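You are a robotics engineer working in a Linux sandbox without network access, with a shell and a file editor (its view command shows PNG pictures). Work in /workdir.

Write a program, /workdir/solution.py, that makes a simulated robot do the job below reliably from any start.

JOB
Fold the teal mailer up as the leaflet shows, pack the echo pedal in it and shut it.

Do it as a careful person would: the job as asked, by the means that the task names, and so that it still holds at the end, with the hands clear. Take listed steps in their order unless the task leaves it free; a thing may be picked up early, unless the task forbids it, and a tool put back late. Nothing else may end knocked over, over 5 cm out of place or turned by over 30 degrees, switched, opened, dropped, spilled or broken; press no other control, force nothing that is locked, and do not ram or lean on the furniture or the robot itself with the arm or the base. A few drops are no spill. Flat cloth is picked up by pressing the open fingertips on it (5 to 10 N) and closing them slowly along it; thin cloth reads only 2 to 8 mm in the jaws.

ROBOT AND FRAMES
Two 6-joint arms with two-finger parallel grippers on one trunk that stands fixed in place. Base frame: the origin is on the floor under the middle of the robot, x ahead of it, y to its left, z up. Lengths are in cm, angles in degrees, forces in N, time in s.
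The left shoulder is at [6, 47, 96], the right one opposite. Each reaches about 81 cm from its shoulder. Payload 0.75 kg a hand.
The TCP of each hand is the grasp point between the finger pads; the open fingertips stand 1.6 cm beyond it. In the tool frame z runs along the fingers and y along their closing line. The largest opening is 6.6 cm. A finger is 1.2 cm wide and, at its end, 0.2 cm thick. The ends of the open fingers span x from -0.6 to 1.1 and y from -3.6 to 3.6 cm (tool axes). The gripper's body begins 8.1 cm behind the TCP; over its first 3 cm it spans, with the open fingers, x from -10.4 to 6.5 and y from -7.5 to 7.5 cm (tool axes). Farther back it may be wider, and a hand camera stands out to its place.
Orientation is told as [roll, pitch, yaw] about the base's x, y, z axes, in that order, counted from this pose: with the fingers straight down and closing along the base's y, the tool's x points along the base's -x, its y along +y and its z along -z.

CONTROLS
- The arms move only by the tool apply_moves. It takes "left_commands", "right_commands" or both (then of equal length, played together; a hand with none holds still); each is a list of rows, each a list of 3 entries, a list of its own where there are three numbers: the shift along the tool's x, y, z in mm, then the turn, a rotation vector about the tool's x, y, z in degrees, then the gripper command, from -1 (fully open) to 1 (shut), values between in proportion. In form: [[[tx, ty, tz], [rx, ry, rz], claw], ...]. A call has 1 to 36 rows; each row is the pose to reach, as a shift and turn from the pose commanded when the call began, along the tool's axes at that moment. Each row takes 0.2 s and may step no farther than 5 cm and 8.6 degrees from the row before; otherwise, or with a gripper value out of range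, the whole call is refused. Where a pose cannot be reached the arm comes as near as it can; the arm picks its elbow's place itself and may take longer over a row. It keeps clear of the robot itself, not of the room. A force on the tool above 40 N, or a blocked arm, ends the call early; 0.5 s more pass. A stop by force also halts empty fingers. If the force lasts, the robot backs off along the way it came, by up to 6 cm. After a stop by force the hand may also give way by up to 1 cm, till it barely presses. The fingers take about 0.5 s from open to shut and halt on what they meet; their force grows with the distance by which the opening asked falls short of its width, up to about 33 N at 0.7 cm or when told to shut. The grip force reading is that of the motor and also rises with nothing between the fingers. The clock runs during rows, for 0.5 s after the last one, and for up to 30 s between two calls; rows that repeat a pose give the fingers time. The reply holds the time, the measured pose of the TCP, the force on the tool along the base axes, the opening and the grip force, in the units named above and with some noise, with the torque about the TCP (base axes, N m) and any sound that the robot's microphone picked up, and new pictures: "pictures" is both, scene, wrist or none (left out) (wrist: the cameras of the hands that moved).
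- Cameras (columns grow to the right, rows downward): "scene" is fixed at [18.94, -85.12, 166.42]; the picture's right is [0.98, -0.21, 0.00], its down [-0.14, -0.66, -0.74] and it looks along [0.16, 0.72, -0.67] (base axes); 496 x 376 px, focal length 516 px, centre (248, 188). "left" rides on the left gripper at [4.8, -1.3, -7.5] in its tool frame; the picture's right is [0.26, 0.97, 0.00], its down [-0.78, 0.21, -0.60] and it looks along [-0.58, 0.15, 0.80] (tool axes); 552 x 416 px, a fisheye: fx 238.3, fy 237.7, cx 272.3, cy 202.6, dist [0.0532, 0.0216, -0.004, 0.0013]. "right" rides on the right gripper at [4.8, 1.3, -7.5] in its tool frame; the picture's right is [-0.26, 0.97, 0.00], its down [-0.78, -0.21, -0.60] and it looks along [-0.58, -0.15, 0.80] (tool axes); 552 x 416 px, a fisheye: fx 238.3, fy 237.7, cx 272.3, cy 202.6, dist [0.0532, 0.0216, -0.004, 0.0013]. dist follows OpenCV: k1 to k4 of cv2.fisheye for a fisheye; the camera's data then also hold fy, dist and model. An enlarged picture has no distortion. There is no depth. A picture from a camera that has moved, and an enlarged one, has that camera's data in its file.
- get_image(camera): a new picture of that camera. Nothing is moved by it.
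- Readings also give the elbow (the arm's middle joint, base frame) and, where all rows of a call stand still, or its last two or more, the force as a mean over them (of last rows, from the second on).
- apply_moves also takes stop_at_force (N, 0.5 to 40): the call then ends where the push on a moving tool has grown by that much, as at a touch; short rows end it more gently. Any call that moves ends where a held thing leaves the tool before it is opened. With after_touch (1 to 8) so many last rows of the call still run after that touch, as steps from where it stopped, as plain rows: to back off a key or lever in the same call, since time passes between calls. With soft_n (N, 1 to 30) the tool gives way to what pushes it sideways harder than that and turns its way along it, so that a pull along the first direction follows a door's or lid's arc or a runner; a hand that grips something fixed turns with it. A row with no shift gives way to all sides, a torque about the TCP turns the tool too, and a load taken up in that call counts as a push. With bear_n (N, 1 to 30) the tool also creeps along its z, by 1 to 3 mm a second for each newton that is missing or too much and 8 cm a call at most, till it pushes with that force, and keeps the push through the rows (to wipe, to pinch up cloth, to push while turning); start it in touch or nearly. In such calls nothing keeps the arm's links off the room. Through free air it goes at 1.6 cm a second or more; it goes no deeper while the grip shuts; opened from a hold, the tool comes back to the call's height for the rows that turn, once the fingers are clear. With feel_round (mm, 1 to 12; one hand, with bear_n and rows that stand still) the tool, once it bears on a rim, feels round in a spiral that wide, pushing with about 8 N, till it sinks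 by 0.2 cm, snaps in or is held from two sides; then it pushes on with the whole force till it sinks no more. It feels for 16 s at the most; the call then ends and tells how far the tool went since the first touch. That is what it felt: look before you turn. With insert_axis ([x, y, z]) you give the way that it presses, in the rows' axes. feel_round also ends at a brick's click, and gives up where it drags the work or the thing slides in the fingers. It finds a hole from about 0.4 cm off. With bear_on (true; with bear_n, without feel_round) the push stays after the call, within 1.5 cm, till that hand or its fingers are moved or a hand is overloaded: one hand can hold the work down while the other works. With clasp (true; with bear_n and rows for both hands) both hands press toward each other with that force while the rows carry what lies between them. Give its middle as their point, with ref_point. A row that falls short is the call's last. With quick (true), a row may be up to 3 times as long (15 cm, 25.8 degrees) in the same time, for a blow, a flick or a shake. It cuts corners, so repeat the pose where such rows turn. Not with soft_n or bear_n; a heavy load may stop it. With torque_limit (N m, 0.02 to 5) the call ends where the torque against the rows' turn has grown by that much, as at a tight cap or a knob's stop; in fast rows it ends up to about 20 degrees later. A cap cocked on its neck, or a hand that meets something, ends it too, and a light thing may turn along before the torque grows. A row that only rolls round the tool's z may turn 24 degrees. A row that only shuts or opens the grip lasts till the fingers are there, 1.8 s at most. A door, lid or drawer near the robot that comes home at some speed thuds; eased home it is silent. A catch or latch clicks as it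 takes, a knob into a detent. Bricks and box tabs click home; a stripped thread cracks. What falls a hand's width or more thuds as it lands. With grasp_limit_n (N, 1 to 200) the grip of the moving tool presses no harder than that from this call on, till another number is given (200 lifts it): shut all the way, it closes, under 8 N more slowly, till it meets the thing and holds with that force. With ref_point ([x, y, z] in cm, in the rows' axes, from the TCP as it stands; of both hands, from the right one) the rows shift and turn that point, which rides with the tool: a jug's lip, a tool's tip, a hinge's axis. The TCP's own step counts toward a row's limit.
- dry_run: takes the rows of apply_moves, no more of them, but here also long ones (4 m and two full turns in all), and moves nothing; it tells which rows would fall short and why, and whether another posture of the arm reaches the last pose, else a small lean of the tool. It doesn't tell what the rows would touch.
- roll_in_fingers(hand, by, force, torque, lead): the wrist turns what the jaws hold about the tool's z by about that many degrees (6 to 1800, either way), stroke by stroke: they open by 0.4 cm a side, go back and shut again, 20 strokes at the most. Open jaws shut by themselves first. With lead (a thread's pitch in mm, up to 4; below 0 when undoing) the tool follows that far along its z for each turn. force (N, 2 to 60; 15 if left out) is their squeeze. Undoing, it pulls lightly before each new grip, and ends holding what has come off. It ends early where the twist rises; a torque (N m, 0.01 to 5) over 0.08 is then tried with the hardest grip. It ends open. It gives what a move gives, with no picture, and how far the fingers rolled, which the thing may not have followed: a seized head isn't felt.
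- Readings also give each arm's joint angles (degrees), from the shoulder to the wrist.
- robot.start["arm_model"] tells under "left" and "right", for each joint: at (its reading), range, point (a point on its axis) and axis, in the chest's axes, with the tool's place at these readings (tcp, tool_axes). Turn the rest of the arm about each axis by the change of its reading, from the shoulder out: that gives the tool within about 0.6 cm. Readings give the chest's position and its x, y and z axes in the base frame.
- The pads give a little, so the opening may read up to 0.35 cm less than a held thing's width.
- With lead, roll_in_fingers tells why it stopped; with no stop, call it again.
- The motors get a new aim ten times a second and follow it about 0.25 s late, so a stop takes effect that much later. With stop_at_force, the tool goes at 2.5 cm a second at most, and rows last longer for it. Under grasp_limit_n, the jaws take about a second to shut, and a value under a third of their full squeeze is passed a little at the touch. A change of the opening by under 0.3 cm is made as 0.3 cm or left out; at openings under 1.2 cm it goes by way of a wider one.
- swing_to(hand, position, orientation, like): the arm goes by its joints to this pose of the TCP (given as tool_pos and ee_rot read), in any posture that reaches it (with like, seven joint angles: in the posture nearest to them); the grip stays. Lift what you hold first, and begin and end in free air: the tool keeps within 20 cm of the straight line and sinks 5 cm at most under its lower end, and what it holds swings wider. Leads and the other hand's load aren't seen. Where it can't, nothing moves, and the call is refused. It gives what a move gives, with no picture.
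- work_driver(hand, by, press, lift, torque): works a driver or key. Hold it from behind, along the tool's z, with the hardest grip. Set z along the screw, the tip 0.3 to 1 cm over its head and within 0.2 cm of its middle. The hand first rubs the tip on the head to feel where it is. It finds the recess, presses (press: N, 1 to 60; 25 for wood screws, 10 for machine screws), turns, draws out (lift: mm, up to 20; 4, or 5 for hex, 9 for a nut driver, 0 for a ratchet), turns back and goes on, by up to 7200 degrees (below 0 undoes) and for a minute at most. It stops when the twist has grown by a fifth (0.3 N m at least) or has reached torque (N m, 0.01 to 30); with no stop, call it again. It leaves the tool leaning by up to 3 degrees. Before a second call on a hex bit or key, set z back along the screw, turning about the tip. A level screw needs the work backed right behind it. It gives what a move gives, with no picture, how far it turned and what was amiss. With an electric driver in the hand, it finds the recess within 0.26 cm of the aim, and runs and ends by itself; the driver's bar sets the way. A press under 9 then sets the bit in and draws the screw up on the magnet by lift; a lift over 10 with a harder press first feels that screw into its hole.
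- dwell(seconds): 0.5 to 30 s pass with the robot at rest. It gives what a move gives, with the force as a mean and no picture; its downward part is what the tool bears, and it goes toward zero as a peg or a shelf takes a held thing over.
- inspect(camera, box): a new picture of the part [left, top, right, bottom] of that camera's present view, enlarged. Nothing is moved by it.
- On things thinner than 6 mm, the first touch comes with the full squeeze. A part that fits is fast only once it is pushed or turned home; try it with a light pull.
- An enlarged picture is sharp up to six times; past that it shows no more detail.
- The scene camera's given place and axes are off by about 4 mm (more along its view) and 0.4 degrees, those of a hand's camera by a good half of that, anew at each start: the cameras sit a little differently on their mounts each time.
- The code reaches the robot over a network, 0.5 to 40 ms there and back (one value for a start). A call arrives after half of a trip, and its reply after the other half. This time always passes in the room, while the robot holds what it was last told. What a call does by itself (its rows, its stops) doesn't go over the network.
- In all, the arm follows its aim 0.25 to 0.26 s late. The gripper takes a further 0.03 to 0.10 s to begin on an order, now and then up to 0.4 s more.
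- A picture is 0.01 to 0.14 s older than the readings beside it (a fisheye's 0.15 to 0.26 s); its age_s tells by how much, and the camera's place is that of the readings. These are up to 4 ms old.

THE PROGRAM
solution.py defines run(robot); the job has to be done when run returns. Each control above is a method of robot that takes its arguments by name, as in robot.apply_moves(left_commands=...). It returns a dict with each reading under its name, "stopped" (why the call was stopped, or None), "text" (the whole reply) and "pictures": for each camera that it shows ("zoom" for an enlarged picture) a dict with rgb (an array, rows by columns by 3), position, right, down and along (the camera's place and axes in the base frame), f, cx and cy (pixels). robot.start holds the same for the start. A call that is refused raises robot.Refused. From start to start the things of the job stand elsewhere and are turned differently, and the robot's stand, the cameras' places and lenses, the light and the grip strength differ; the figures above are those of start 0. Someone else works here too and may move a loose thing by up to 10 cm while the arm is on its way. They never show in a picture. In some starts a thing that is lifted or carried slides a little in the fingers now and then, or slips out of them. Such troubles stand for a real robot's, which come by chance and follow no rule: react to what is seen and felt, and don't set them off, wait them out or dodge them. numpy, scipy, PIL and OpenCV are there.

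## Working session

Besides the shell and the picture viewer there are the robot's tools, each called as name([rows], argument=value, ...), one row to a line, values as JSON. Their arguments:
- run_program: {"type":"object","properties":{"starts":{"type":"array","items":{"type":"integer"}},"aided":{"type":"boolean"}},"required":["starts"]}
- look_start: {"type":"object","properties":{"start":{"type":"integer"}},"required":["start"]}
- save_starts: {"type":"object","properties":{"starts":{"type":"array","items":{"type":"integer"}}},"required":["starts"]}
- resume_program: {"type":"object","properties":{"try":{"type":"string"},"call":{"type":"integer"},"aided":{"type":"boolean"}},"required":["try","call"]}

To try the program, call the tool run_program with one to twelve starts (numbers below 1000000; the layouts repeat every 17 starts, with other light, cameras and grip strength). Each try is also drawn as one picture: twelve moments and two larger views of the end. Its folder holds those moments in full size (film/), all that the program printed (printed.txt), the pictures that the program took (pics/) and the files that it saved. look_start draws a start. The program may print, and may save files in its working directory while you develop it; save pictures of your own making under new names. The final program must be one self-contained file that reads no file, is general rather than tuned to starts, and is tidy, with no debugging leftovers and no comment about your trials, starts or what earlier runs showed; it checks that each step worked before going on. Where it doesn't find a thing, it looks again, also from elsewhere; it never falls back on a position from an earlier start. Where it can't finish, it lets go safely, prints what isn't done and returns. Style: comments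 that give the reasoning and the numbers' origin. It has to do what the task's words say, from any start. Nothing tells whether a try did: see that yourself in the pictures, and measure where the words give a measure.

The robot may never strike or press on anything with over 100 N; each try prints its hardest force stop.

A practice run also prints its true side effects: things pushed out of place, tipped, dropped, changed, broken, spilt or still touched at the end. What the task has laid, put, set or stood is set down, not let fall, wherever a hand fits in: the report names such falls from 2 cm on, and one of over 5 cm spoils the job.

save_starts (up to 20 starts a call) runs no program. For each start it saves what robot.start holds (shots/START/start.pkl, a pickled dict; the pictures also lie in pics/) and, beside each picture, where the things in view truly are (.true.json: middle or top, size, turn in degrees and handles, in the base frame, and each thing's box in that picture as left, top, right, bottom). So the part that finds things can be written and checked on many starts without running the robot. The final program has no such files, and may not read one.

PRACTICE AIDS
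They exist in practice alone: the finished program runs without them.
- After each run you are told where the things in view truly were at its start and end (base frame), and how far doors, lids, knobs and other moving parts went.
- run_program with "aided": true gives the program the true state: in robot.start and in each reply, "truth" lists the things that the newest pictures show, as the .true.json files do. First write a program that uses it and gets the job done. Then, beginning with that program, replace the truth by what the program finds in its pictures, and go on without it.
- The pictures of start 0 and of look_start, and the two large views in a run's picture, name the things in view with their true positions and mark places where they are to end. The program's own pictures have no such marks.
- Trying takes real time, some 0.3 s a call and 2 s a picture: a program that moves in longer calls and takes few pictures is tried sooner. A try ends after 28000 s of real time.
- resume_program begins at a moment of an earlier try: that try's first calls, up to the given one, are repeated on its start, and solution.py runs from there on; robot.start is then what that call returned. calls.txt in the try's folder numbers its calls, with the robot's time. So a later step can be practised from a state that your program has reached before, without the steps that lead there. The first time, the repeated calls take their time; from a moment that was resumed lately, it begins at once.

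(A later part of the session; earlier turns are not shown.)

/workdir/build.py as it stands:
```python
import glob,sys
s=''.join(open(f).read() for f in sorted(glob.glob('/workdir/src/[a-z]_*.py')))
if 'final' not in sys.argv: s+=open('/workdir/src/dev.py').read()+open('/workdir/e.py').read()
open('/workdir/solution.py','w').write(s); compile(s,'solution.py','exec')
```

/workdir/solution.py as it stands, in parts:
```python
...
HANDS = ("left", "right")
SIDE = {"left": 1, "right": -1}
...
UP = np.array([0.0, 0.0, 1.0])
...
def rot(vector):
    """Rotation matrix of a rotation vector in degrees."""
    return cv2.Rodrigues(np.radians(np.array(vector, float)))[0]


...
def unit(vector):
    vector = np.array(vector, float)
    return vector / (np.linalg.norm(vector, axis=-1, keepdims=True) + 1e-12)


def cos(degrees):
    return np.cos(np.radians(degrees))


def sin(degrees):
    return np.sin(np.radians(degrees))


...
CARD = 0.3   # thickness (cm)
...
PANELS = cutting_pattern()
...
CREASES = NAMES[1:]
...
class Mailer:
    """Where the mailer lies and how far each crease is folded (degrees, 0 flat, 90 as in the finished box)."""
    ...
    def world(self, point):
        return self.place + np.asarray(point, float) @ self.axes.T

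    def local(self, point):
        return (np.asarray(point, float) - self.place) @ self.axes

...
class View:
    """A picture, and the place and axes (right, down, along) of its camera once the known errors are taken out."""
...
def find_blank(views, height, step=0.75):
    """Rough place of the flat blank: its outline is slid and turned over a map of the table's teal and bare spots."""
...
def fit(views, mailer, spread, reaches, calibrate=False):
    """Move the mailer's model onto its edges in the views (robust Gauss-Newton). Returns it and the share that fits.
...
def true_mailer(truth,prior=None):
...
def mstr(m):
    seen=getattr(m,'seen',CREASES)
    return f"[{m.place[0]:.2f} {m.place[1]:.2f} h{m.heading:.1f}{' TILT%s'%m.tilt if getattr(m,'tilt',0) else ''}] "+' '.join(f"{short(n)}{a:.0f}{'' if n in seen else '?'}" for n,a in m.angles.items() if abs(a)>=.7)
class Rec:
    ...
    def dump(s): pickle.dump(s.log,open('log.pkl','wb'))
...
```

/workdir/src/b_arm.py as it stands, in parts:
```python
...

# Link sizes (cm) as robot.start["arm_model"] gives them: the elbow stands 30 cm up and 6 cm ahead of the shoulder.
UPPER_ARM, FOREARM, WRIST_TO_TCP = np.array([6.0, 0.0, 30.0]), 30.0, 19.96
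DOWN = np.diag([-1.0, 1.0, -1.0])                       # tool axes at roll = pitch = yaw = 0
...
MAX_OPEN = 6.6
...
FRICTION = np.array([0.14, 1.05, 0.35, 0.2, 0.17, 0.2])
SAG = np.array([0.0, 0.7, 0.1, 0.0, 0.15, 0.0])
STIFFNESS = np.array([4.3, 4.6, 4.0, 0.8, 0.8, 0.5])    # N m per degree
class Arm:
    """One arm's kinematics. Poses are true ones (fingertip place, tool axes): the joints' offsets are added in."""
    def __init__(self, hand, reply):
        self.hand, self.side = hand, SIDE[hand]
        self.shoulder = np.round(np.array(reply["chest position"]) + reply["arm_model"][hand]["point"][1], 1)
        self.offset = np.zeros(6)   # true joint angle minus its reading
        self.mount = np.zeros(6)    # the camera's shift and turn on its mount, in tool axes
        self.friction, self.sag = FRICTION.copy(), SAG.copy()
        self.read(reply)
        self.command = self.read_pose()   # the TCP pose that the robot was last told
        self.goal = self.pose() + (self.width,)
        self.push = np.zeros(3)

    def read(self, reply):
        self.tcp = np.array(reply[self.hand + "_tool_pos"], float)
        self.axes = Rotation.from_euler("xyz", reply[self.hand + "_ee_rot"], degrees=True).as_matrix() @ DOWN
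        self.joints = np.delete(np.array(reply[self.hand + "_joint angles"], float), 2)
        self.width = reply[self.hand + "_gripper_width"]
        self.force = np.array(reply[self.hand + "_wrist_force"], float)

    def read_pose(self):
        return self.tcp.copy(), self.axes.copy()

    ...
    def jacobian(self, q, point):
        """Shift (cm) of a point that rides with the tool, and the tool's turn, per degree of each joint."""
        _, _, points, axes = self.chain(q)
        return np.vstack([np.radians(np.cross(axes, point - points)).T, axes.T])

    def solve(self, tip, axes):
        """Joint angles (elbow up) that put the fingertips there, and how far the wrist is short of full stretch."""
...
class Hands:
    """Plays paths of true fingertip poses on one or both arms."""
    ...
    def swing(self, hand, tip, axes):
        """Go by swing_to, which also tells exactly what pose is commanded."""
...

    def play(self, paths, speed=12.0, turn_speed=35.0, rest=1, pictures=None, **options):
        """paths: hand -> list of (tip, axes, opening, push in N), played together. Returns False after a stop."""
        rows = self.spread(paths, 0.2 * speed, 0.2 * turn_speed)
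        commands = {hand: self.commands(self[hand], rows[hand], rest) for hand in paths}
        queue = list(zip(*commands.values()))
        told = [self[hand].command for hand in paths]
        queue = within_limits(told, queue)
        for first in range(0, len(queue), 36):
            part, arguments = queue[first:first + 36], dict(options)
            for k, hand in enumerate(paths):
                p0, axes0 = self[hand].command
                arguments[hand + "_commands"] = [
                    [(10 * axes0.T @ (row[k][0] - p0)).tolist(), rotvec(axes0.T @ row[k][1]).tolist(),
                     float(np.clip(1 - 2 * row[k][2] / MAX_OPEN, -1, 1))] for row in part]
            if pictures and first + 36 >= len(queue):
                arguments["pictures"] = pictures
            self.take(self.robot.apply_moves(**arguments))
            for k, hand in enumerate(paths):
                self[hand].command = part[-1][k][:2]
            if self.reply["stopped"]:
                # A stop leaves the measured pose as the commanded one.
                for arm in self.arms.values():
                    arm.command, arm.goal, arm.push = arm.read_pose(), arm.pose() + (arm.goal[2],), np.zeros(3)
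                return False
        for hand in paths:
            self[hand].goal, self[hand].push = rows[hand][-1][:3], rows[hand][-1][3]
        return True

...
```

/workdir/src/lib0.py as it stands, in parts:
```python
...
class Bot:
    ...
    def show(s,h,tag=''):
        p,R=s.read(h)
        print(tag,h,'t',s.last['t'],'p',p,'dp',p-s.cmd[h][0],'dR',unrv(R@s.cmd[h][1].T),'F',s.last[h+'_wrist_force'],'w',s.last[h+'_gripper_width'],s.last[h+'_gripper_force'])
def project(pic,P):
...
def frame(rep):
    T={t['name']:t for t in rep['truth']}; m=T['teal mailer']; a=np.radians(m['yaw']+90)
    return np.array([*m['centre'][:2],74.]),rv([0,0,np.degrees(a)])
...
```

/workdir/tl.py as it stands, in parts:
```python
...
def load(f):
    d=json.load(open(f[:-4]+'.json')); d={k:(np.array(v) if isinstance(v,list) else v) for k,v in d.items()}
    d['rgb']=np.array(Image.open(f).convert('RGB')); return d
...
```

```bash
cd /workdir && cat > sim.py <<'EOF'
"""local stand-in for path design (no pictures): python3 sim.py [x y heading]"""
import mujoco,sys,copy,pickle,numpy as np,cv2,importlib.util
from scipy.spatial.transform import Rotation as Ro
def loadsol():
    sp=importlib.util.spec_from_file_location('solution','/workdir/solution.py'); S=importlib.util.module_from_spec(sp); sys.modules['solution']=S; sp.loader.exec_module(S); return S
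class Refused(Exception): pass
def f(v): return ' '.join('%.6g'%x for x in np.ravel(v))
PAR=dict(M=0.5,ey=24.,mu_card=.5,mu_table=.5,mu_finger=1.,dens=.045)
class Sim:
    Refused=Refused
    def __init__(s,S,place=(32,1),heading=0,angles=None,pedal=(56,-22,30),**par):
        s.S=S; s.par=P={**PAR,**par}; meshes=[]
        def mesh(n,v): meshes.append(f'<mesh name="{n}" vertex="{f(np.array(v)/100)}"/>'); return n
        def panel(n):
            p=S.PANELS[n]; o=p.outline
            if 'inner' in n: o=o[abs(o[:,1])<21.4]
            if 'top' in n: o=o.copy()
            area=cv2.contourArea(o.astype(np.float32)); k=n.replace(' ','_')
            g=f'<geom name="{k}" type="mesh" mesh="{mesh(k,[[*q,z] for q in o for z in (0.025,S.CARD-0.025)])}" mass="{area*P["dens"]/1000}" friction="{P["mu_card"]}" rgba=".1 .6 .7 1" contype="1" conaffinity="7"/>'
            kids=''.join(panel(c) for c in S.NAMES if S.PANELS[c].parent==n)
            if n=='base': return f'<body name="base" pos="{place[0]/100} {place[1]/100} .7398" euler="0 0 {heading}"><freejoint/>{g}{kids}</body>'
            L=np.ptp(o[np.abs((o-p.pivot[:2])@[p.axis[1],-p.axis[0]])<.1]@p.axis[:2])/100
            kk=P['M']*L/np.radians(P['ey'])
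            return f'<body name="{k}"><joint name="{k}" pos="{f(p.pivot/100)}" axis="{f(p.axis)}" stiffness="{kk}" damping="{kk*.02}" armature="2e-5" range="-30 170"/>{g}{kids}</body>'
        def box(n,x,y,z,c='.3 .3 .3'): 
            b=np.array([x,y,z])/100; return f'<geom name="{n}" type="box" pos="{f(b.mean(1))}" size="{f(np.ptp(b,axis=1)/2)}" rgba="{c} 1"'
        arms='';acts=''
        for h,sd in S.SIDE.items():
            A=f' mass="0" contype="{2 if sd>0 else 4}" conaffinity="{13 if sd>0 else 11}" friction="{P["mu_finger"]}"/>'
            ax=[(0,0,-sd),(0,1,0),(0,1,0),(-sd,0,0),(0,1,0),(-sd,0,0)]; pos=[(.06,sd*.47,.96),(0,0,0),(.06,0,.3),(0,0,0),(.3,0,0),(0,0,0)]
            tool=box(h[0]+'.rail',(-2,2),(-7.5,7.5),(-11,-8.1))+A+box(h[0]+'.body',(-2.5,2.5),(-3.5,3.5),(-21,-11))+A+box(h[0]+'.cam',(2,6.5),(-2.5,2.5),(-10,-6.5),'.8 .3 .3')+A+box(h[0]+'.dummy',(-10.4,-2),(-2.3,2.3),(-16,-11))+A
            for sg in (1,-1):
                v=[(x,sg*y,z) for z,xs,ys in ((1.6,(-.28,.78),(0,.15)),(-3.5,(-1.4,1.9),(.49,2.42)),(-8.1,(-1.6,2),(.9,3.2))) for x in xs for y in ys]
                n=f'{h[0]}.f{"+" if sg>0 else "-"}'
                tool+=f'<body gravcomp="1"><inertial pos="0 0 0" mass=".05" diaginertia="1e-5 1e-5 1e-5"/><joint name="{n}" type="slide" axis="0 {sg} 0" range="0 .033" damping="60" armature=".3"/><geom name="{n}" type="mesh" mesh="{mesh(n,v)}" rgba="{".5 .5 .5" if sg>0 else ".35 .35 .45"} 1"{A}</body>'
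            b=f'<body name="{h}" pos=".1996 0 0" quat="{f(Ro.from_matrix(S.FLANGE).as_quat(scalar_first=True))}">{tool}</body>'
            for j in range(5,-1,-1):
                kp=np.degrees(S.STIFFNESS[j]); g={3:f'<geom name="{h[0]}.forearm" type="capsule" fromto="0 0 0 .29 0 0" size=".028" rgba=".3 .3 .3 1"{A}'}.get(j,'')
                b=f'<body pos="{f(pos[j])}" gravcomp="1"><inertial pos="0 0 0" mass=".3" diaginertia="1e-3 1e-3 1e-3"/><joint name="{h}{j}" axis="{f(ax[j])}" damping="{kp*.12}" armature="{kp*.001}" frictionloss="{S.STIFFNESS[j]*S.FRICTION[j]}" solreffriction=".005 1" solimpfriction=".9999 .9999 .001"/>{g}{b}</body>'
            arms+=b; acts+=''.join(f'<position joint="{h}{j}" kp="{np.degrees(S.STIFFNESS[j])}"/>' for j in range(6))+f'<position joint="{h[0]}.f+" kp="18000" forcerange="-66 66"/>'
        E=' contype="8" conaffinity="7" friction="%g"/>'%P['mu_table']; mail=panel('base')
        eq=''.join(f'<joint joint1="{h[0]}.f+" joint2="{h[0]}.f-" solref=".003 1" solimp=".99 .999 .001"/>' for h in S.HANDS)
        eq+=''.join(f'<connect name="{h}" body1="{h}_inner" body2="base" anchor="0 {sd*.2133} .0015" active="false" solref=".02 1"/>' for h,sd in S.SIDE.items())
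        xml=f'''<mujoco><compiler autolimits="true"/><option timestep=".001" integrator="implicitfast" cone="elliptic" impratio="5"/>
        <default><geom solref=".003 1" solimp=".99 .999 .0005"/></default><asset>{"".join(meshes)}</asset><worldbody>
        <geom name="table" type="plane" pos="0 0 .74" size="2 2 .1" rgba=".8 .7 .55 1"{E}{box("platform",(-10,18),(-60,60),(79,82.8),".2 .2 .25")}{E}{box("leaflet",(66,67),(-15,30),(74,90),".9 .9 .9")}{E}
        {mail}<body name="pedal" pos="{pedal[0]/100} {pedal[1]/100} .757" euler="0 0 {pedal[2]}"><freejoint/><geom name="pedal" type="box" size=".047 .022 .017" mass=".2" rgba=".9 .8 .1 1" contype="9" conaffinity="15" friction=".5"/></body>
        {arms}</worldbody><equality>{eq}</equality><actuator>{acts}</actuator></mujoco>'''
        s.m=m=mujoco.MjModel.from_xml_string(xml); s.d=d=mujoco.MjData(m)
        s.cq=np.array([m.joint(n.replace(' ','_')).qposadr[0] for n in S.CREASES]); s.latched={}
        for h,sd in S.SIDE.items(): m.eq_data[m.equality(h).id][3:6]=[0,sd*.0915,.0035]
        for n,a in (angles or {}).items(): i=s.cq[S.CREASES.index(n)]; d.qpos[i]=m.qpos_spring[i]=np.radians(a)
        s.aq={h:np.array([m.joint(f'{h}{j}').qposadr[0] for j in range(6)]) for h in S.HANDS}
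        base={'chest position':[0,0,96],'arm_model':{h:{'point':[[0,0,0],[6,sd*47,0]]} for h,sd in S.SIDE.items()}}
        s.arm={};s.cmd={};s.film=[];s.touch={};s.n=0;s.every=.5;s.last=-9;s.quiet=False
        for k,h in enumerate(S.HANDS):
            q=np.array([50,6,100,0,75,30.]); d.qpos[s.aq[h]]=d.ctrl[7*k:7*k+6]=np.radians(q-[0,0,90,0,0,0])
            d.joint(h[0]+'.f+').qpos=d.joint(h[0]+'.f-').qpos=d.ctrl[7*k+6]=.033
        mujoco.mj_forward(m,d); s.start={**base,**s.reply()}
        for h in S.HANDS: s.arm[h]=S.Arm(h,s.start); s.cmd[h]=s.arm[h].read_pose()
    def mailer(s):
        b=s.d.body('base'); R=b.xmat.reshape(3,3)
        M=s.S.Mailer(b.xpos*100,np.degrees(np.arctan2(R[1,0],R[0,0])),zip(s.S.CREASES,np.degrees(s.d.qpos[s.cq]))); M.tilt=round(np.degrees(np.arccos(min(1,R[2,2])))); return M
    def reply(s,stopped=None):
        r={'t':s.d.time,'stopped':stopped,'text':'','pictures':{},'sim':s.mailer(),'sim_pedal':(s.d.body('pedal').xpos*100,s.d.body('pedal').xmat.reshape(3,3).copy())}
        for h in s.S.HANDS:
            b=s.d.body(h); r[h+'_tool_pos']=b.xpos*100; r[h+'_ee_rot']=Ro.from_matrix(b.xmat.reshape(3,3)@s.S.DOWN).as_euler('xyz',degrees=True)
            r[h+'_joint angles']=np.insert(np.degrees(s.d.qpos[s.aq[h]])+[0,0,90,0,0,0],2,0); r[h+'_gripper_width']=200*s.d.joint(h[0]+'.f+').qpos[0]
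            r[h+'_wrist_force']=s.forces()[h]; r[h+'_gripper_force']=0
        return r
    def forces(s,note=False):
        F={h:np.zeros(3) for h in s.S.HANDS}; w=np.zeros(6); pair={}
        for i,c in enumerate(s.d.contact):
            n=[s.m.geom(g).name for g in c.geom]
            if not any('.' in x for x in n) and not(note and 'table' not in n): continue
            mujoco.mj_contactForce(s.m,s.d,i,w); v=c.frame.reshape(3,3).T@w[:3]
            for x,sg in zip(n,(-1,1)):
                if '.' in x: F['left' if x[0]=='l' else 'right']+=sg*v
            k='|'.join(sorted(n,key=lambda x:'.' not in x)); pair[k]=pair.get(k,0)+w[0]
        if note:
            for k,v in pair.items(): s.touch[k]=max(s.touch.get(k,0),v)
        return F
    def aim(s,h,p,R):
        a=s.arm[h]; q,slack=a.solve(p+R@s.S.TIP,R)
        if slack<.5 or abs(q[3])>170 or abs(q[5])>170 or not 10<q[4]<124 or q[1]>68: s.warn.add(f'{h[0]} LIMIT slack{slack:.0f} q{(q/10).round()*10}')
        return np.radians(q+a.sag-[0,0,90,0,0,0])
    def go(s,target,T,stop=40):
        d,m=s.d,s.m; c0=d.ctrl.copy(); n=max(1,round(T/.01)); ey=np.radians(s.par['ey'])
        for i in range(n):
            d.ctrl[:]=c0+(target-c0)*(i+1)/n; mujoco.mj_step(m,d,10); q=d.qpos[s.cq]; m.qpos_spring[s.cq]=np.clip(m.qpos_spring[s.cq],q-ey,q+ey)
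            if i%5==0:
                F=s.forces(True); A=s.mailer().angles
                for h in s.S.HANDS:
                    if not d.eq_active[m.equality(h).id] and A[h+' outer']>80 and A[h+' top']+A[h+' inner']>175: d.eq_active[m.equality(h).id]=1; s.warn.add('click '+h)
                if d.time-s.last>=s.every: s.last=d.time; s.film.append((s.n,d.time,d.qpos.copy()))
                if max(np.linalg.norm(v) for v in F.values())>stop: return False
        return True
    def finish(s,ok):
        if not ok:
            for k,h in enumerate(s.S.HANDS): s.d.ctrl[7*k:7*k+6]=s.d.qpos[s.aq[h]]; b=s.d.body(h); s.cmd[h]=b.xpos*100,b.xmat.reshape(3,3).copy()
        s.go(s.d.ctrl.copy(),.5,999); s.n+=1
        if not s.quiet: print(f'   [{s.n} t{s.d.time:.0f}]',' '.join(f'{k}:{v:.0f}' for k,v in s.touch.items() if v>.3),*list(s.warn)[:3])
        s.touch={}; return s.reply(None if ok else 'force')
    def apply_moves(s,left_commands=None,right_commands=None,stop_at_force=40,**k):
        rows={h:c for h,c in zip(s.S.HANDS,(left_commands,right_commands)) if c}; c0=dict(s.cmd); s.warn=set(); ok=True
        for i in range(len(list(rows.values())[0])):
            t=s.d.ctrl.copy()
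            for h,c in rows.items():
                p,R=c0[h]; s.cmd[h]=p+R@c[i][0]/10,R@s.S.rot(c[i][1]); j=7*s.S.HANDS.index(h); t[j:j+6]=s.aim(h,*s.cmd[h]); t[j+6]=.0165*(1-c[i][2])-(.002 if c[i][2]>.99 else 0)
            ok=s.go(t,.2,stop_at_force)
            if not ok: break
        return s.finish(ok)
    def swing_to(s,hand,position,orientation,like=None):
        s.warn=set(); s.cmd[hand]=np.array(position),Ro.from_euler('xyz',orientation,degrees=True).as_matrix()@s.S.DOWN
        t=s.d.ctrl.copy(); j=7*s.S.HANDS.index(hand); t[j:j+6]=s.aim(hand,*s.cmd[hand]); return s.finish(s.go(t,1))
    def dwell(s,seconds): s.warn=set(); s.go(s.d.ctrl.copy(),min(seconds,1),999); return s.finish(True)
    def render(s,qpos,eye,at=None,w=330,h=250,fov=50):
        d=mujoco.MjData(s.m); d.qpos[:]=qpos; mujoco.mj_kinematics(s.m,d)
        at=s.at+np.array(at if at is not None else (2,0,6))/100; eye=at+np.array(eye)/100; z=s.S.unit(at-eye); x=s.S.unit(np.cross(z,[1e-3,0,1])); y=np.cross(z,x); F=w/2/np.tan(np.radians(fov/2))
        img=np.full((h,w,3),(200,180,140),np.uint8); zb=np.zeros((h,w)); from scipy.spatial import ConvexHull
        for g in range(s.m.ngeom):
            G=s.m.geom(g); t=G.type[0]
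            if t==0 or G.name in('platform','leaflet'): continue
            if t==7: i=G.dataid[0]; v=s.m.mesh_vert[s.m.mesh_vertadr[i]:][:s.m.mesh_vertnum[i]]
            else: v=np.array([(a,b,c) for a in(-1,1) for b in(-1,1) for c in(-1,1)])*(G.size if t==6 else [G.size[0],G.size[0],G.size[1]])
            v=(d.geom_xpos[g]+v@d.geom_xmat[g].reshape(3,3).T-eye)@np.c_[x,y,z]
            if v[:,2].min()<.03: continue
            H=ConvexHull(v); px=v[:,:2]/v[:,2:]*F+(w/2,h/2); X,Y=np.meshgrid((np.arange(w)-w/2)/F,(np.arange(h)-h/2)/F)
            for e in np.unique(H.equations.round(4),axis=0):
                if e[3]<=0: continue
                mask=np.zeros((h,w),np.uint8); cv2.fillConvexPoly(mask,cv2.convexHull((16*px[abs(v@e[:3]+e[3])<2e-4]).astype(np.int32)),1,shift=4)
                i=np.nonzero(mask); inv=np.minimum(-(e[0]*X[i]+e[1]*Y[i]+e[2])/e[3],1/v[:,2].min()); k=inv>zb[i]; i=(i[0][k],i[1][k]); zb[i]=inv[k]
                img[i]=np.clip(255*G.rgba[:3]*(.85+.45*e[:3]@[-.45,-.75,-.5])*(1+.08*(g%3-1)),0,255)
        return img
    def sheet(s,t0,t1,n,eyes,name='/workdir/m1.png',cols=4,**k):
        ims=[]; T=np.array([x[1] for x in s.film]); s.at=s.film[int(abs(T-t0).argmin())][2][:3]
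        for eye in eyes:
            for t in np.linspace(t0,t1,n):
                c,t,q=s.film[int(abs(T-t).argmin())]; im=s.render(q,eye,**k); cv2.putText(im,f'{c+1} t{t:.1f}',(3,14),0,.45,(255,0,0),1); ims.append(im)
        ims+=[ims[0]*0]*(-len(ims)%cols); cv2.imwrite(name,np.vstack([np.hstack(ims[i:i+cols]) for i in range(0,len(ims),cols)])[...,::-1])
EOF
sed -i 's/SAG = np.array(\[0.0, 0.7, 0.1, 0.0, 0.15, 0.0\])/SAG = np.array([0.0, 1.2, 0.2, 0.0, 0.15, 0.0])/' src/b_arm.py
cat > src/e_job.py <<'EOF'


# ----------------------------------------------------------------------------- the job

NO_PUSH = np.zeros(3)


def lean(hand, out=0.0, back=0.0, roll=0.0):
    """Tool axes in the mailer's frame: rolled about the fingers, then leaned outward and toward the lid."""
    s = SIDE[hand]
    direction = np.array([np.tan(np.radians(back)), s * np.tan(np.radians(out)), 1.0])
    axis = np.cross(UP, direction)
    return rot(unit(axis) * np.degrees(np.arctan(np.linalg.norm(axis)))) @ rot((0, 0, s * roll)) @ DOWN


class Job:
    def __init__(self, robot):
        self.robot, self.hands = robot, Hands(robot)
        self.mailer = None

    def pose(self, hand, point, axes, opening=0.0, finger=0, push=NO_PUSH):
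        """A path's entry, from the mailer's frame. finger: the outer (1) or inner (-1) fingertip goes to the point."""
        axes = self.mailer.axes @ axes
        tip = self.mailer.world(point) - finger * SIDE[hand] * opening / 2 * axes[:, 1]
        return tip, axes, opening, self.mailer.axes @ push

    def go(self, hand, path, **options):
        return self.hands.play({hand: path}, **options)

    def hold(self, hand, point, axes, height=5.0):
        """Pin the card to the table with the shut fingertips."""
        u, v = point
        self.go(hand, [self.pose(hand, (u, v, 0) - height * axes[:, 2], axes), self.pose(hand, (u, v, 0) - 1.5 * axes[:, 2], axes)])
        self.go(hand, [self.pose(hand, (u, v, CARD), axes), self.pose(hand, (u, v, CARD), axes, push=-14 * UP)], speed=4, rest=0)

    def back_off(self, hand, distance=5.0):
        tip, axes, opening = self.hands[hand].goal
        return tip - distance * axes[:, 2], axes, opening, NO_PUSH

    def drag(self, place, heading):
        """Slide the mailer over the table under the fingertips of both hands."""
        def both(height, push=NO_PUSH):
            return {hand: [self.pose(hand, (0, SIDE[hand] * 7.0, height), lean(hand, 30, -10), push=push)] for hand in HANDS}
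        start = self.mailer
        self.hands.play(both(9.0))
        self.hands.play(both(1.5))
        self.hands.play(both(CARD, -6 * UP), speed=4, rest=0)
        paths = {hand: [] for hand in HANDS}
        shift, turn = np.array([*place, start.place[2]]) - start.place, heading - start.heading
        for f in np.linspace(0, 1, 7)[1:]:
            self.mailer = Mailer(start.place + f * shift, start.heading + f * turn, start.angles)
            for hand, path in both(CARD, -6 * UP).items():
                paths[hand] += path
        self.hands.play(paths, speed=5)
        self.hands.play({hand: both(1.5)[hand] + both(8.0)[hand] for hand in HANDS})

    def raise_back(self, to=114.0):
        hand, other = "left", "right"
        self.hold(other, (18.5, -1.0), lean(other, 30, -25))
        axes = lean(hand, 50)
        at = lambda v, z, push=NO_PUSH: self.pose(hand, (18.5, v, z), axes, MAX_OPEN, 1, push)
        self.go(hand, [at(17.5, 6.0), at(14.3, 1.2)])
        self.go(hand, [at(14.3, -0.3), at(12.6, -0.3)], speed=3)
        self.note("at edge")
        r = 3.95
        self.go(hand, [at(8.7 + r * cos(a), r * sin(a)) for a in (8, 16, 24, 32, 40)] + [at(9.8, 0.6)], speed=3)
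        self.note("wing up")
        self.go(other, [self.back_off(other, 3)])
        self.hold(other, (-1.0, -4.0), lean(other, 40, -30), 3)
        path = []
        for a in [*range(4, int(to), 8), to]:
            f = min(a / 45, 1)
            turn = rot((0, -a, 0))
            point = (5.9, 0, 0.15) + turn @ (12.6, 9.8 - 2.8 * f, 0.45 - 0.6 * f)
            path.append(self.pose(hand, point, turn @ lean(hand, 50 + 30 * f), MAX_OPEN, 1))
        for k in (4, 8, 12, 16):
            self.go(hand, path[k - 4:k], speed=8)
            self.note("lid")
        for k in (-3, -5, -7):
            self.go(hand, path[k:k + 2][::-1], speed=8)
            self.note("lid back")
        self.go(hand, [self.back_off(hand, 12)])
        self.go(other, [self.back_off(other, 5)])
        self.note("done")

    def raise_front(self, to=114.0):
        hand, other = "left", "right"
        self.hold(other, (2.0, 2.5), lean(other, 40, -10))
        axes = lean(hand, 15, -15, 90)
        at = lambda u, z, push=NO_PUSH: self.pose(hand, (u, 2.5, z), axes, 3.0, 1, push)
        self.go(hand, [self.pose(hand, (-8, 15, 14), lean(hand, 30, -10, 45), 3.0), at(-12.3, 6.0), at(-12.3, 1.2)])
        self.go(hand, [at(-12.3, -0.3), at(-10.7, -0.3)], speed=3)
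        self.note("at edge")
        path = []
        for a in [*range(8, int(to), 8), to]:
            r, gap = np.interp(a, (40, 80), (4.8, 4.2)), np.interp(a, (40, 80), (0.15, 0.2))
            path.append(at(-5.9 - r * cos(a) - gap * sin(a), 0.15 + r * sin(a) - gap * cos(a)))
        for k in (4, 8, 12, 16):
            self.go(hand, path[k - 4:k], speed=4)
            self.note("front")
        self.go(hand, [path[-5], at(-9, 10)], speed=6)
        self.note("done")
EOF
cat > e.py <<'EOF'
CAL=[((30,18,22),(0,0,-20)),((34,16,14),(25,-8,30)),((32,14,14),(30,15,-50)),((38,16,14),(-5,10,-90)),((30,16,12),(-5,-25,-60)),((36,18,14),(40,-10,-10)),((34,18,18),(0,10,20))]
class Dev(Job):
    bias=np.zeros(3); dh=0.; tm=None
    def truth(s):
        r=s.hands.reply
        if 'sim' in r: s.tm=r['sim']
        elif r.get('truth'): s.tm=true_mailer(r['truth'],s.tm)
        return s.tm
    def snap(s,cams=('left','right')):
        if 'sim' in s.hands.reply: return s.truth()
        for c in cams:
            r=s.robot.get_image(camera=c); s.tm=true_mailer(r['truth'],s.tm)
        return s.tm
    def note(s,t,cams=('left',)):
        m=s.snap(cams); H=s.hands
        print(s.robot.n,t,mstr(m),*[f"{h[0]}{s.mailer.local(H[h].pose()[0])-s.mailer.local(H[h].goal[0])}".replace('  ',' ') for h in HANDS])
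    def sync(s,cams=('scene',)):
        m=s.snap(cams); s.mailer=Mailer(m.place+s.bias,m.heading+s.dh,m.angles); print(s.robot.n,'sync',mstr(m))
    def calibrate(s):
        H=s.hands; se=np.zeros(6); views=[]
        for h in HANDS: H.swing(h,np.array([30,SIDE[h]*22,98.]),lean(h,0,0,-20))
        if 'sim' in H.reply: s.mailer=s.truth(); return
        for k,(p,a) in enumerate(CAL):
            H.play({h:[(np.array([p[0],SIDE[h]*p[1],74+p[2]]),lean(h,*a),6.6,NO_PUSH)] for h in HANDS},pictures='both' if k==0 else 'wrist',rest=2)
            for h in HANDS: views.append(View(H.reply['pictures'][h],H[h]))
            if k==0: views.append(View(H.reply['pictures']['scene'],None,se))
        m=find_blank(views[:3],74.)
        m,a,b=fit(views,m,np.r_[2,2,.001,5,np.zeros(16)],(40,30,20,12,8,5,4,4),True)
        t=s.tm=true_mailer(s.robot.start['truth']); s.bias=m.place-t.place; s.dh=m.heading-t.heading; s.mailer=m; s.scene_error=se
        print('cal',a,b,s.bias,s.dh)
        for h in HANDS: H[h].goal=H[h].pose()+(6.6,)
    def save(s):
        if 'sim' in s.hands.reply: return
        r=s.robot; rep=s.hands.reply; s.robot=s.hands.robot=s.hands.reply=None
        pickle.dump(({k:v for k,v in s.__dict__.items() if k not in('hands','mailer','tm')},{h:a.__dict__ for h,a in s.hands.arms.items()},[(m.place,m.heading,m.angles) for m in (s.mailer,s.tm)]),open(f'ck{r.n}.pkl','wb'))
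        s.robot=s.hands.robot=r; s.hands.reply=rep; print('saved at call',r.n)
def run(robot):
    robot=Rec(robot)
    try: steps(Dev(robot))
    finally: robot.dump()
def steps(J):
    J.calibrate(); J.save()
    J.drag((31.5,1),0); J.sync(); J.save()
    J.raise_back(); J.sync(); J.save()
    J.hands.play({'left':[J.pose('left',(-4,22,14),lean('left',40,-10))]})
    J.drag((37,1),0); J.sync(); J.save()
    J.raise_front(); J.sync(); J.save()
EOF
cat > s1.py <<'EOF'
from sim import *
import os,time; os.chdir('/tmp')
S=loadsol(); R=Sim(S,(31.6,-4),19); t=time.time()
try: S.run(R)
finally:
    print(time.time()-t); R.sheet(10,R.d.time,16,[(-40,-25,35)])
EOF
python3 build.py && python3 s1.py
```

```text
   [1 t1] 
   [2 t3] 
   [3 t6] 
   [4 t8]  l LIMIT slack21 q[ 60.  30. 110. -40.  10. 120.] l LIMIT slack21 q[ 60.  30. 110. -30.  10. 110.]
   [5 t9] l.f+|base:10 l.f-|base:9 r.f+|base:5 r.f-|base:7 l LIMIT slack22 q[ 60.  30. 110. -50.  10. 130.] l LIMIT slack21 q[ 60.  30. 110. -50.  10. 130.]
   [6 t11] l.f+|base:15 l.f-|base:15 r.f+|base:22 r.f-|base:31 l LIMIT slack22 q[ 60.  30. 110. -50.  10. 130.] l LIMIT slack22 q[ 60.  30. 110. -40.   0. 120.] l LIMIT slack24 q[ 50.  30. 120.  80.  10. -20.]
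  STOP 6 force
   [7 t12] l.f+|base:1 r.f+|base:1 r.f-|base:2
7 sync [31.92 -0.86 h14.6] 
   [8 t15] 
   [9 t17] r.f-|lid:9 r.f+|lid:8
   [10 t20] r.f+|lid:6 r.f-|lid:7
   [11 t21] r.f+|lid:6 r.f-|lid:7 l.f+|table:48
  STOP 11 force
11 at edge [31.96 -0.82 h14.6]  l[0. 0. 0.] r[0. 0. 0.]
   [12 t25] l.f+|table:6 r.f+|lid:1 r.f-|lid:1
12 wing up [31.96 -0.82 h14.6]  l[-0.01 0.03 0.03] r[0. 0. 0.]
   [13 t26] r.f-|lid:1
   [14 t29] 
   [15 t31] r.f+|base:9 r.f-|base:9
   [16 t33] r.f+|base:7 r.f-|base:8
16 lid [32.02 -0.69 h14.6]  l[ 0.02 0.01 -0.12] r[-0.05 -0.1  0.23]
   [17 t35] r.f+|base:7 r.f-|base:7
17 lid [32.02 -0.69 h14.6]  l[ 0.04 -0.01 -0.03] r[-0.04 -0.11 0.23]
   [18 t38] r.f+|base:7 r.f-|base:7 l LIMIT slack31 q[  50.   40.  130.  160.   80. -180.] l LIMIT slack31 q[  50.   40.  130.  160.   80. -170.] l LIMIT slack31 q[  50.   40.  130.  170.   80. -180.]
18 lid [32.02 -0.69 h14.6]  l[ 0.04 -0.01 0.03] r[-0.04 -0.11 0.23]
   [19 t39] r.f+|base:7 r.f-|base:7 l.body|platform:47 l LIMIT slack32 q[ 50.  40. 130. 170.  80. 180.] l LIMIT slack32 q[ 50.  40. 130. 170.  90. 170.] l LIMIT slack31 q[ 60.  40. 130. 170.  90. 160.]
  STOP 19 force
19 lid [32.02 -0.68 h14.6]  l[0. 0. 0.] r[0. 0. 0.]
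   [20 t40] r.f-|base:1 l.body|platform:29 l LIMIT slack32 q[ 60.  40. 130. 170.  90. 160.]
  STOP 20 force
20 lid back [32.02 -0.68 h14.6]  l[0. 0. 0.] r[0. 0. 0.]
   [21 t41] r.f-|base:1 l.dummy|platform:465 l LIMIT slack31 q[ 50.  40. 130. 170.  80. 180.] l LIMIT slack31 q[  50.   30.  130.  160.   80. -180.]
  STOP 21 force
21 lid back [32.02 -0.68 h14.6]  l[0. 0. 0.] r[0. 0. 0.]
   [22 t46] r.f-|base:1 l LIMIT slack30 q[  50.   40.  130.  160.   80. -170.] l LIMIT slack31 q[ 50.  30. 130. 160.  80. 170.] l LIMIT slack30 q[ 50.  30. 130. 160.  80. 180.]
22 lid back [32.02 -0.68 h14.6]  l[ 0.23 0.14 -1.07] r[0. 0. 0.]
   [23 t48] r.f-|base:1
   [24 t49] r.f-|base:0
24 done [32.01 -0.70 h14.6]  l[ 0.23 0.01 -0.93] r[ 0.03 0.05 -0.09]
24 sync [32.01 -0.70 h14.6] 
   [25 t52]  l LIMIT slack41 q[ 50. -10. 150. 130.  10. -60.] l LIMIT slack40 q[ 50. -20. 150.  70.  10.   0.] l LIMIT slack40 q[ 50. -10. 150.  70.  10.   0.]
   [26 t55]  l LIMIT slack28 q[ 60.  10. 130.  10.  10.  60.] l LIMIT slack36 q[ 60.  -0. 140.  50.  10.  20.] l LIMIT slack31 q[ 60.  10. 130.  20.  10.  50.]
   [27 t56]  l LIMIT slack24 q[ 60.  30. 120.  10.   0.  70.] l LIMIT slack24 q[ 60.  30. 120.   0.  10.  70.] l LIMIT slack24 q[ 60.  30. 120.  10.   0.  60.]
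   [28 t57] l.f+|base:18 l.f-|base:17 r.f+|base:28 r.f-|base:30 l LIMIT slack24 q[ 60.  30. 120.  10.   0.  60.]
  STOP 28 force
   [29 t58] l.f+|base:15 l.f-|base:14 r.f+|base:17 r.f-|base:18 l LIMIT slack24 q[ 60.  30. 120.  50.   0.  20.] l LIMIT slack24 q[ 60.  30. 120.  70.   0.  -0.] l LIMIT slack23 q[ 60.  30. 120.  70.   0.  -0.]
  STOP 29 force
   [30 t60] l.f+|base:2 l.f-|base:1 r.f+|base:2 r.f-|base:2 l LIMIT slack23 q[ 50.  30. 110.  60.  10.  -0.]
30 sync [32.20 -0.78 h14.6] 
   [31 t63] 
   [32 t63] r.f+|base:17 r.f-|base:20
  STOP 32 force
   [33 t67] r.f+|base:1 r.f-|base:2 l.f+|platform:58 l LIMIT slack23 q[  80.   20.  110.  -30.   30. -170.] l LIMIT slack25 q[  80.   10.  120.  -30.   30. -180.] l LIMIT slack27 q[ 70.  10. 120. -30.  20. 170.]
  STOP 33 force
   [34 t69] r.f+|base:0 r.f-|base:1 l.f+|platform:33
  STOP 34 force
34 at edge [32.20 -0.77 h14.6]  l[0. 0. 0.] r[0. 0. 0.]
   [35 t70] r.f-|base:1 l.f+|platform:29
  STOP 35 force
35 front [32.20 -0.77 h14.6]  l[0. 0. 0.] r[0. 0. 0.]
   [36 t72] l.f+|platform:16 r.f-|base:1
36 front [32.20 -0.77 h14.6]  l[-0.07 -0.17 0.22] r[0. 0. 0.]
   [37 t74] r.f-|base:1
37 front [32.20 -0.77 h14.6]  l[-0.07 0.  0.01] r[0. 0. 0.]
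   [38 t75] r.f-|base:1 l LIMIT slack15 q[  70.   30.   90.  -20.   40. -170.] l LIMIT slack15 q[  70.   30.  100.  -20.   40. -170.] l LIMIT slack16 q[  70.   30.  100.  -20.   40. -170.]
38 front [32.20 -0.77 h14.6]  l[-0.04 0.03 0.05] r[0. 0. 0.]
   [39 t78] r.f-|base:1
39 done [32.20 -0.77 h14.6]  l[-0.01 0.01 -0.08] r[0. 0. 0.]
39 sync [32.20 -0.77 h14.6] 
15.16621994972229
```

```bash
cd /workdir && cat > t1.py <<'EOF'
from sim import *
S=loadsol(); R=Sim(S); a=R.arm['left']
for tip in ((31.5,8,74.3),(37,1,74.3),(37,21,74.3),(50,14,74.3),(37,12,80),(43,12,88)):
    print(tip,' cols back=-50..40 : q5(slack if <2)')
    for out in (-15,0,15,30,45,55):
        row=[]
        for back in range(-50,41,10):
            q,sl=a.solve(np.array(tip,float),S.lean('left',out,back)); row.append('%3.0f'%q[4] if sl>1.5 else '  x')
        print('   out%3d'%out,*row)
EOF
python3 t1.py; ls runs/00[4-8]*/log.pkl
```

```text
(31.5, 8, 74.3)  cols back=-50..40 : q5(slack if <2)
   out-15  59  57  57  59  64  70  78  87  96 106
   out  0  50  43  38  38  42  50  59  70  81  92
   out 15  43  32  22  17  21  32  43  55  68  80
   out 30  41  29  17   6  11  22  34  46  58  71
   out 45  47  39  33  29  29  33  38  45  54  64
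   out 55  55  50  47  45  44  45  47  50  55  62
(37, 1, 74.3)  cols back=-50..40 : q5(slack if <2)
   out-15  64  64  68  74  82   x   x   x   x   x
   out  0  52  47  47  50  57  66  78   x   x   x
   out 15  41  32  27  27  35  45  57  70  85   x
   out 30  34  21   9   6  18  30  43  55  69  84
   out 45  35  25  20  19  23  30  39  48  59  70
   out 55  41  36  34  34  35  39  43  49  56  65
(37, 21, 74.3)  cols back=-50..40 : q5(slack if <2)
   out-15  49  43  41  43  49  57  66  76  87  98
   out  0  44  33  24  24  31  41  53  65  77  89
   out 15  44  29  14   3  16  30  44  57  70  82
   out 30  49  36  24  18  21  30  41  53  64  76
   out 45  58  49  42  38  39  42  48  54  63  72
   out 55  66  58  53  51  51  52  55  59  64  71
(50, 14, 74.3)  cols back=-50..40 : q5(slack if <2)
   out-15  46  46  51  59  70  85   x   x   x   x
   out  0  36  30  32  40  51  65  82   x   x   x
   out 15  29  17  13  23  36  51  67  84   x   x
   out 30  27  14   7  18  31  44  58  72  89   x
   out 45  34  27  27  31  38  46  56  66  78   x
   out 55  42  39  40  43  47  52  58  66  74  84
(37, 12, 80)  cols back=-50..40 : q5(slack if <2)
   out-15  56  55  56  61  67  75  84  94 105   x
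   out  0  46  40  38  41  48  58  68  79  91 103
   out 15  38  27  19  21  31  42  54  67  79  91
   out 30  34  20   6   8  21  33  45  57  69  82
   out 45  38  29  25  26  30  37  45  54  63  74
   out 55  46  41  40  40  42  46  50  56  62  70
(43, 12, 88)  cols back=-50..40 : q5(slack if <2)
   out-15  57  60  65  73  82  93 106   x   x   x
   out  0  45  44  47  55  64  75  87 101   x   x
   out 15  33  27  29  37  48  60  73  85  99   x
   out 30  21   9  13  25  37  50  62  74  86  99
   out 45  19  12  18  28  37  47  56  66  76  87
   out 55  27  27  32  38  44  50  57  64  72  81ls: cannot access 'runs/00[4-8]*/log.pkl': No such file or directory
```

```bash
cd /workdir && cat > t2.py <<'EOF'
from sim import *
import glob
S=loadsol()
X=[];Y=[];Q=[]
for run in sys.argv[1:]:
    log=pickle.load(open(run+'/log.pkl','rb')); st=log[0][2]
    if 'arm_model' not in st: st={**pickle.load(open('shots/7/start.pkl','rb')),**st}
    A={h:S.Arm(h,st) for h in S.HANDS}; cmd={}
    for n,a,r in log[1:]:
        if n=='swing_to': cmd[a['hand']]=np.array(a['position']),Ro.from_euler('xyz',a['orientation'],degrees=True).as_matrix()@S.DOWN; continue
        if n!='apply_moves': continue
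        if r['stopped']: cmd={}; continue
        for h in S.HANDS:
            if a.get(h+'_commands') and h in cmd:
                t,w,_=a[h+'_commands'][-1]; p,R=cmd[h]; cmd[h]=p+R@t/10,R@S.rot(w); arm=A[h]; arm.read(r)
                qc=arm.solve(cmd[h][0]+cmd[h][1]@S.TIP,cmd[h][1])[0]; J=arm.jacobian(arm.joints,arm.tcp)
                if qc[4]<15: continue
                X.append(qc-arm.joints); Y.append(-(0.573*J[:3].T@arm.force+J[3:].T@r[h+'_torque'])); Q.append(arm.joints)
X,Y=np.array(X),np.array(Y); print(len(X))
for j in range(6):
    p=np.polyfit(X[:,j],Y[:,j],1); print(j,p.round(2),'r',np.corrcoef(X[:,j],Y[:,j])[0,1].round(2),'sd',X[:,j].std().round(2),Y[:,j].std().round(2),'ratio',(Y[:,j].std()/X[:,j].std()).round(2))
EOF
python3 t2.py runs/010_start7 runs/010_start10
```

```text
75
0 [ 1.01 -0.07] r 0.36 sd 0.1 0.28 ratio 2.82
1 [ 0.06 -0.35] r 0.02 sd 0.19 0.46 ratio 2.44
2 [4.05 0.58] r 0.73 sd 0.21 1.17 ratio 5.53
3 [0.05 0.03] r 0.13 sd 0.26 0.11 ratio 0.42
4 [-0.26 -0.09] r -0.1 sd 0.19 0.51 ratio 2.71
5 [0.02 0.  ] r 0.19 sd 0.27 0.03 ratio 0.12
```

```bash
cd /workdir && python3 - <<'EOF'
s=open('src/e_job.py').read()
a=s.index('    def drag('); b=s.index('    def raise_front')
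s=s[:a]+'''    def drag(self, place, heading, point, out, back):
        """Slide the mailer over the table under the fingertips of both hands."""
        def both(height, push=NO_PUSH):
            return {hand: [(self.mailer.world((point[0], SIDE[hand] * point[1], height)), lean(hand, out, back), 0.0, push)]
                    for hand in HANDS}
        start = self.mailer
        self.hands.play(both(9.0))
        self.hands.play(both(1.5))
        self.hands.play(both(CARD, -5 * UP), speed=4, rest=0)
        paths = {hand: [] for hand in HANDS}
        shift, turn = np.array([*place, start.place[2]]) - start.place, heading - start.heading
        for f in np.linspace(0, 1, 7)[1:]:
            self.mailer = Mailer(start.place + f * shift, start.heading + f * turn, start.angles)
            for hand, path in both(CARD, -5 * UP).items():
                paths[hand] += path
        self.hands.play(paths, speed=5)
        self.hands.play({hand: both(1.5)[hand] + both(8.0)[hand] for hand in HANDS})

    def raise_back(self, to=118.0):
        hand, other = "left", "right"
        self.hold(other, (18.5, 0.0), lean(other, 35, -5))
        axes = lean(hand, 48)
        at = lambda v, z, push=NO_PUSH: self.pose(hand, (18.5, v, z), axes, MAX_OPEN, 1, push)
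        self.go(hand, [at(17.5, 6.0), at(14.3, 1.2)])
        self.go(hand, [at(14.3, -0.1), at(12.6, -0.1)], speed=3)
        self.note("at edge")
        r = 3.95
        self.go(hand, [at(8.7 + r * cos(a), r * sin(a)) for a in (8, 16, 24, 32, 40)] + [at(9.8, 0.6)], speed=3)
        self.note("wing up")
        self.go(other, [self.back_off(other, 3)])
        self.hold(other, (-2.0, -7.0), lean(other, 48, -15), 3)
        path = []
        for a in [*range(4, int(to), 8), to]:
            f = min(a / 45, 1)
            point = (5.9, 0, 0.15) + rot((0, -a, 0)) @ (np.interp(a, (45, 100), (12.6, 8.5)), 9.8 - 2.8 * f, 0.45 - 0.6 * f)
            path.append(self.pose(hand, point, lean(hand, 48 + 12 * f, 0, -min(a, 90)), MAX_OPEN, 1))
        for k in (4, 8, 12, 16):
            self.go(hand, path[k - 4:k], speed=8)
            self.note("lid")
        for k in (-3, -5):
            self.go(hand, path[k:k + 2][::-1], speed=8)
            self.note("lid back")
        self.go(hand, [self.back_off(hand, 12)])
        self.go(other, [self.back_off(other, 5)])
        self.note("done")

'''+s[b:]
s=s.replace("self.hold(other, (2.0, 2.5), lean(other, 40, -10))","self.hold(other, (0.0, -7.0), lean(other, 48, -15))")
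s=s.replace("axes = lean(hand, 15, -15, 90)","axes = lean(hand, 0, -15, -90)").replace("(u, 2.5, z), axes, 3.0, 1, push)","(u, 2.5, z), axes, 3.0, -1, push)").replace("lean(hand, 30, -10, 45)","lean(hand, 15, 0, -45)").replace("at(-12.3, -0.3), at(-10.7, -0.3)","at(-12.3, -0.1), at(-10.7, -0.1)")
open('src/e_job.py','w').write(s)
s=open('e.py').read()
s=s.replace("J.drag((31.5,1),0)","J.drag((31.5,1),0,(8.6,12),25,10)").replace("J.drag((37,1),0)","J.drag((37,1),0,(-2,12),20,5)").replace("lean('left',40,-10)","lean('left',30,10)")
open('e.py','w').write(s)
EOF
python3 build.py && python3 s1.py
```

```text
   [1 t1] 
   [2 t3] 
   [3 t6] 
   [4 t8] 
   [5 t9] l.f+|left_back_ear:5 l.f-|left_back_ear:4 r.f+|right_back_ear:4 r.f-|right_back_ear:4
   [6 t11] l.f+|left_back_ear:11 l.f-|left_back_ear:10 r.f+|right_back_ear:9 r.f-|right_back_ear:10
   [7 t12] l.f+|left_back_ear:5 l.f-|left_back_ear:4 r.f+|right_back_ear:3 r.f-|right_back_ear:3
7 sync [31.70 0.03 h4.7] 
   [8 t15] 
   [9 t17] r.f+|lid:8 r.f-|lid:8
   [10 t19] r.f+|lid:6 r.f-|lid:7
   [11 t21] r.f+|lid:7 r.f-|lid:7 l.f+|table:9 l.f+|left_wing:9
11 at edge [31.70 0.03 h4.7]  l[0.21 0.71 0.23] r[-0.05 -0.17 0.05]
   [12 t24] l.f+|table:34 r.f+|lid:18 r.f-|lid:18 l.f+|left_wing:30
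  STOP 12 force
12 wing up [31.96 -0.24 h3.1]  l[0. 0. 0.] r[0. 0. 0.]
   [13 t25] r.f+|lid:2 r.f-|lid:2 l.f+|left_wing:1
   [14 t28] 
   [15 t30] r.f+|base:9 r.f-|base:9 l.f+|left_wing:1
   [16 t33] r.f+|base:16 r.f-|base:17 l.f+|left_wing:12
16 lid [32.40 -0.42 h-0.0] l.wg11 l[ 0.03 -0.01 -0.04] r[ 0.01 -0.22 0.12]
   [17 t35] r.f+|base:8 r.f-|base:8
17 lid [32.40 -0.42 h-0.1] l.wg11 l[ 0.05 -0.03 -0.01] r[ 0.01 -0.2  0.12]
   [18 t37] r.f+|base:7 r.f-|base:8
18 lid [32.39 -0.42 h-0.1] l.wg11 l[ 0.08 -0.04 0.07] r[ 0.  -0.19 0.12]
   [19 t39] r.f+|base:7 r.f-|base:7
19 lid [32.39 -0.42 h-0.1] l.wg11 l[ 0.04 -0.04 0.09] r[-0.  -0.18 0.12]
   [20 t40] r.f+|base:7 r.f-|base:7
20 lid back [32.39 -0.42 h-0.1] l.wg11 l[-0.07 -0.01 -0.04] r[-0.  -0.18 0.12]
   [21 t42] r.f+|base:7 r.f-|base:7
21 lid back [32.39 -0.42 h-0.1] l.wg11 l[-0.08 -0.01 -0.04] r[-0.01 -0.18 0.12]
   [22 t44] r.f+|base:7 r.f-|base:7
   [23 t45] r.f+|base:7 r.f-|base:7
23 done [32.17 -0.94 h0.4] l.wg11 l[ 0.03 -0.1 -0.08] r[ 0.01 0.04 -0.12]
23 sync [32.17 -0.94 h0.4] l.wg11
   [24 t49] 
   [25 t51] 
   [26 t52] 
   [27 t54] l.f+|left_outer:16 l.f-|left_outer:15 r.f+|right_outer:16 r.f-|right_outer:17
   [28 t55] l.f+|left_outer:24 l.f-|left_outer:13 r.f+|right_outer:21 r.f-|right_outer:22
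  STOP 28 force
   [29 t57] 
29 sync [34.33 0.02 h-0.4] l.wg11
   [30 t59] 
   [31 t61] r.f+|base:9 r.f-|base:9
   [32 t65] r.f+|base:7 r.f-|base:8 l.f-|platform:40
  STOP 32 force
   [33 t67] r.f-|base:1 l.f-|platform:21 l.rail|platform:15
33 at edge [34.35 0.08 h-0.4] l.wg11 l[-0.41 -0.34 1.08] r[0. 0. 0.]
   [34 t69] l.rail|platform:14 l.f-|platform:3 r.f-|base:1
34 front [34.35 0.08 h-0.4] l.wg11 l[-0.06 0.01 -0.03] r[0. 0. 0.]
   [35 t71] r.f-|base:1
35 front [34.35 0.08 h-0.4] l.wg11 l[-0.09 0.04 -0.08] r[0. 0. 0.]
   [36 t72] r.f-|base:0
36 front [34.35 0.08 h-0.4] l.wg11 l[-0.08 0.02 0.01] r[0. 0. 0.]
   [37 t74] r.f-|base:0
37 front [34.35 0.08 h-0.4] l.wg11 l[-0.03 0.  0.03] r[0. 0. 0.]
   [38 t76] r.f-|base:0
38 done [34.35 0.08 h-0.4] l.wg11 l[-0.01 0.01 -0.05] r[0. 0. 0.]
38 sync [34.35 0.08 h-0.4] l.wg11
22.348161935806274
```

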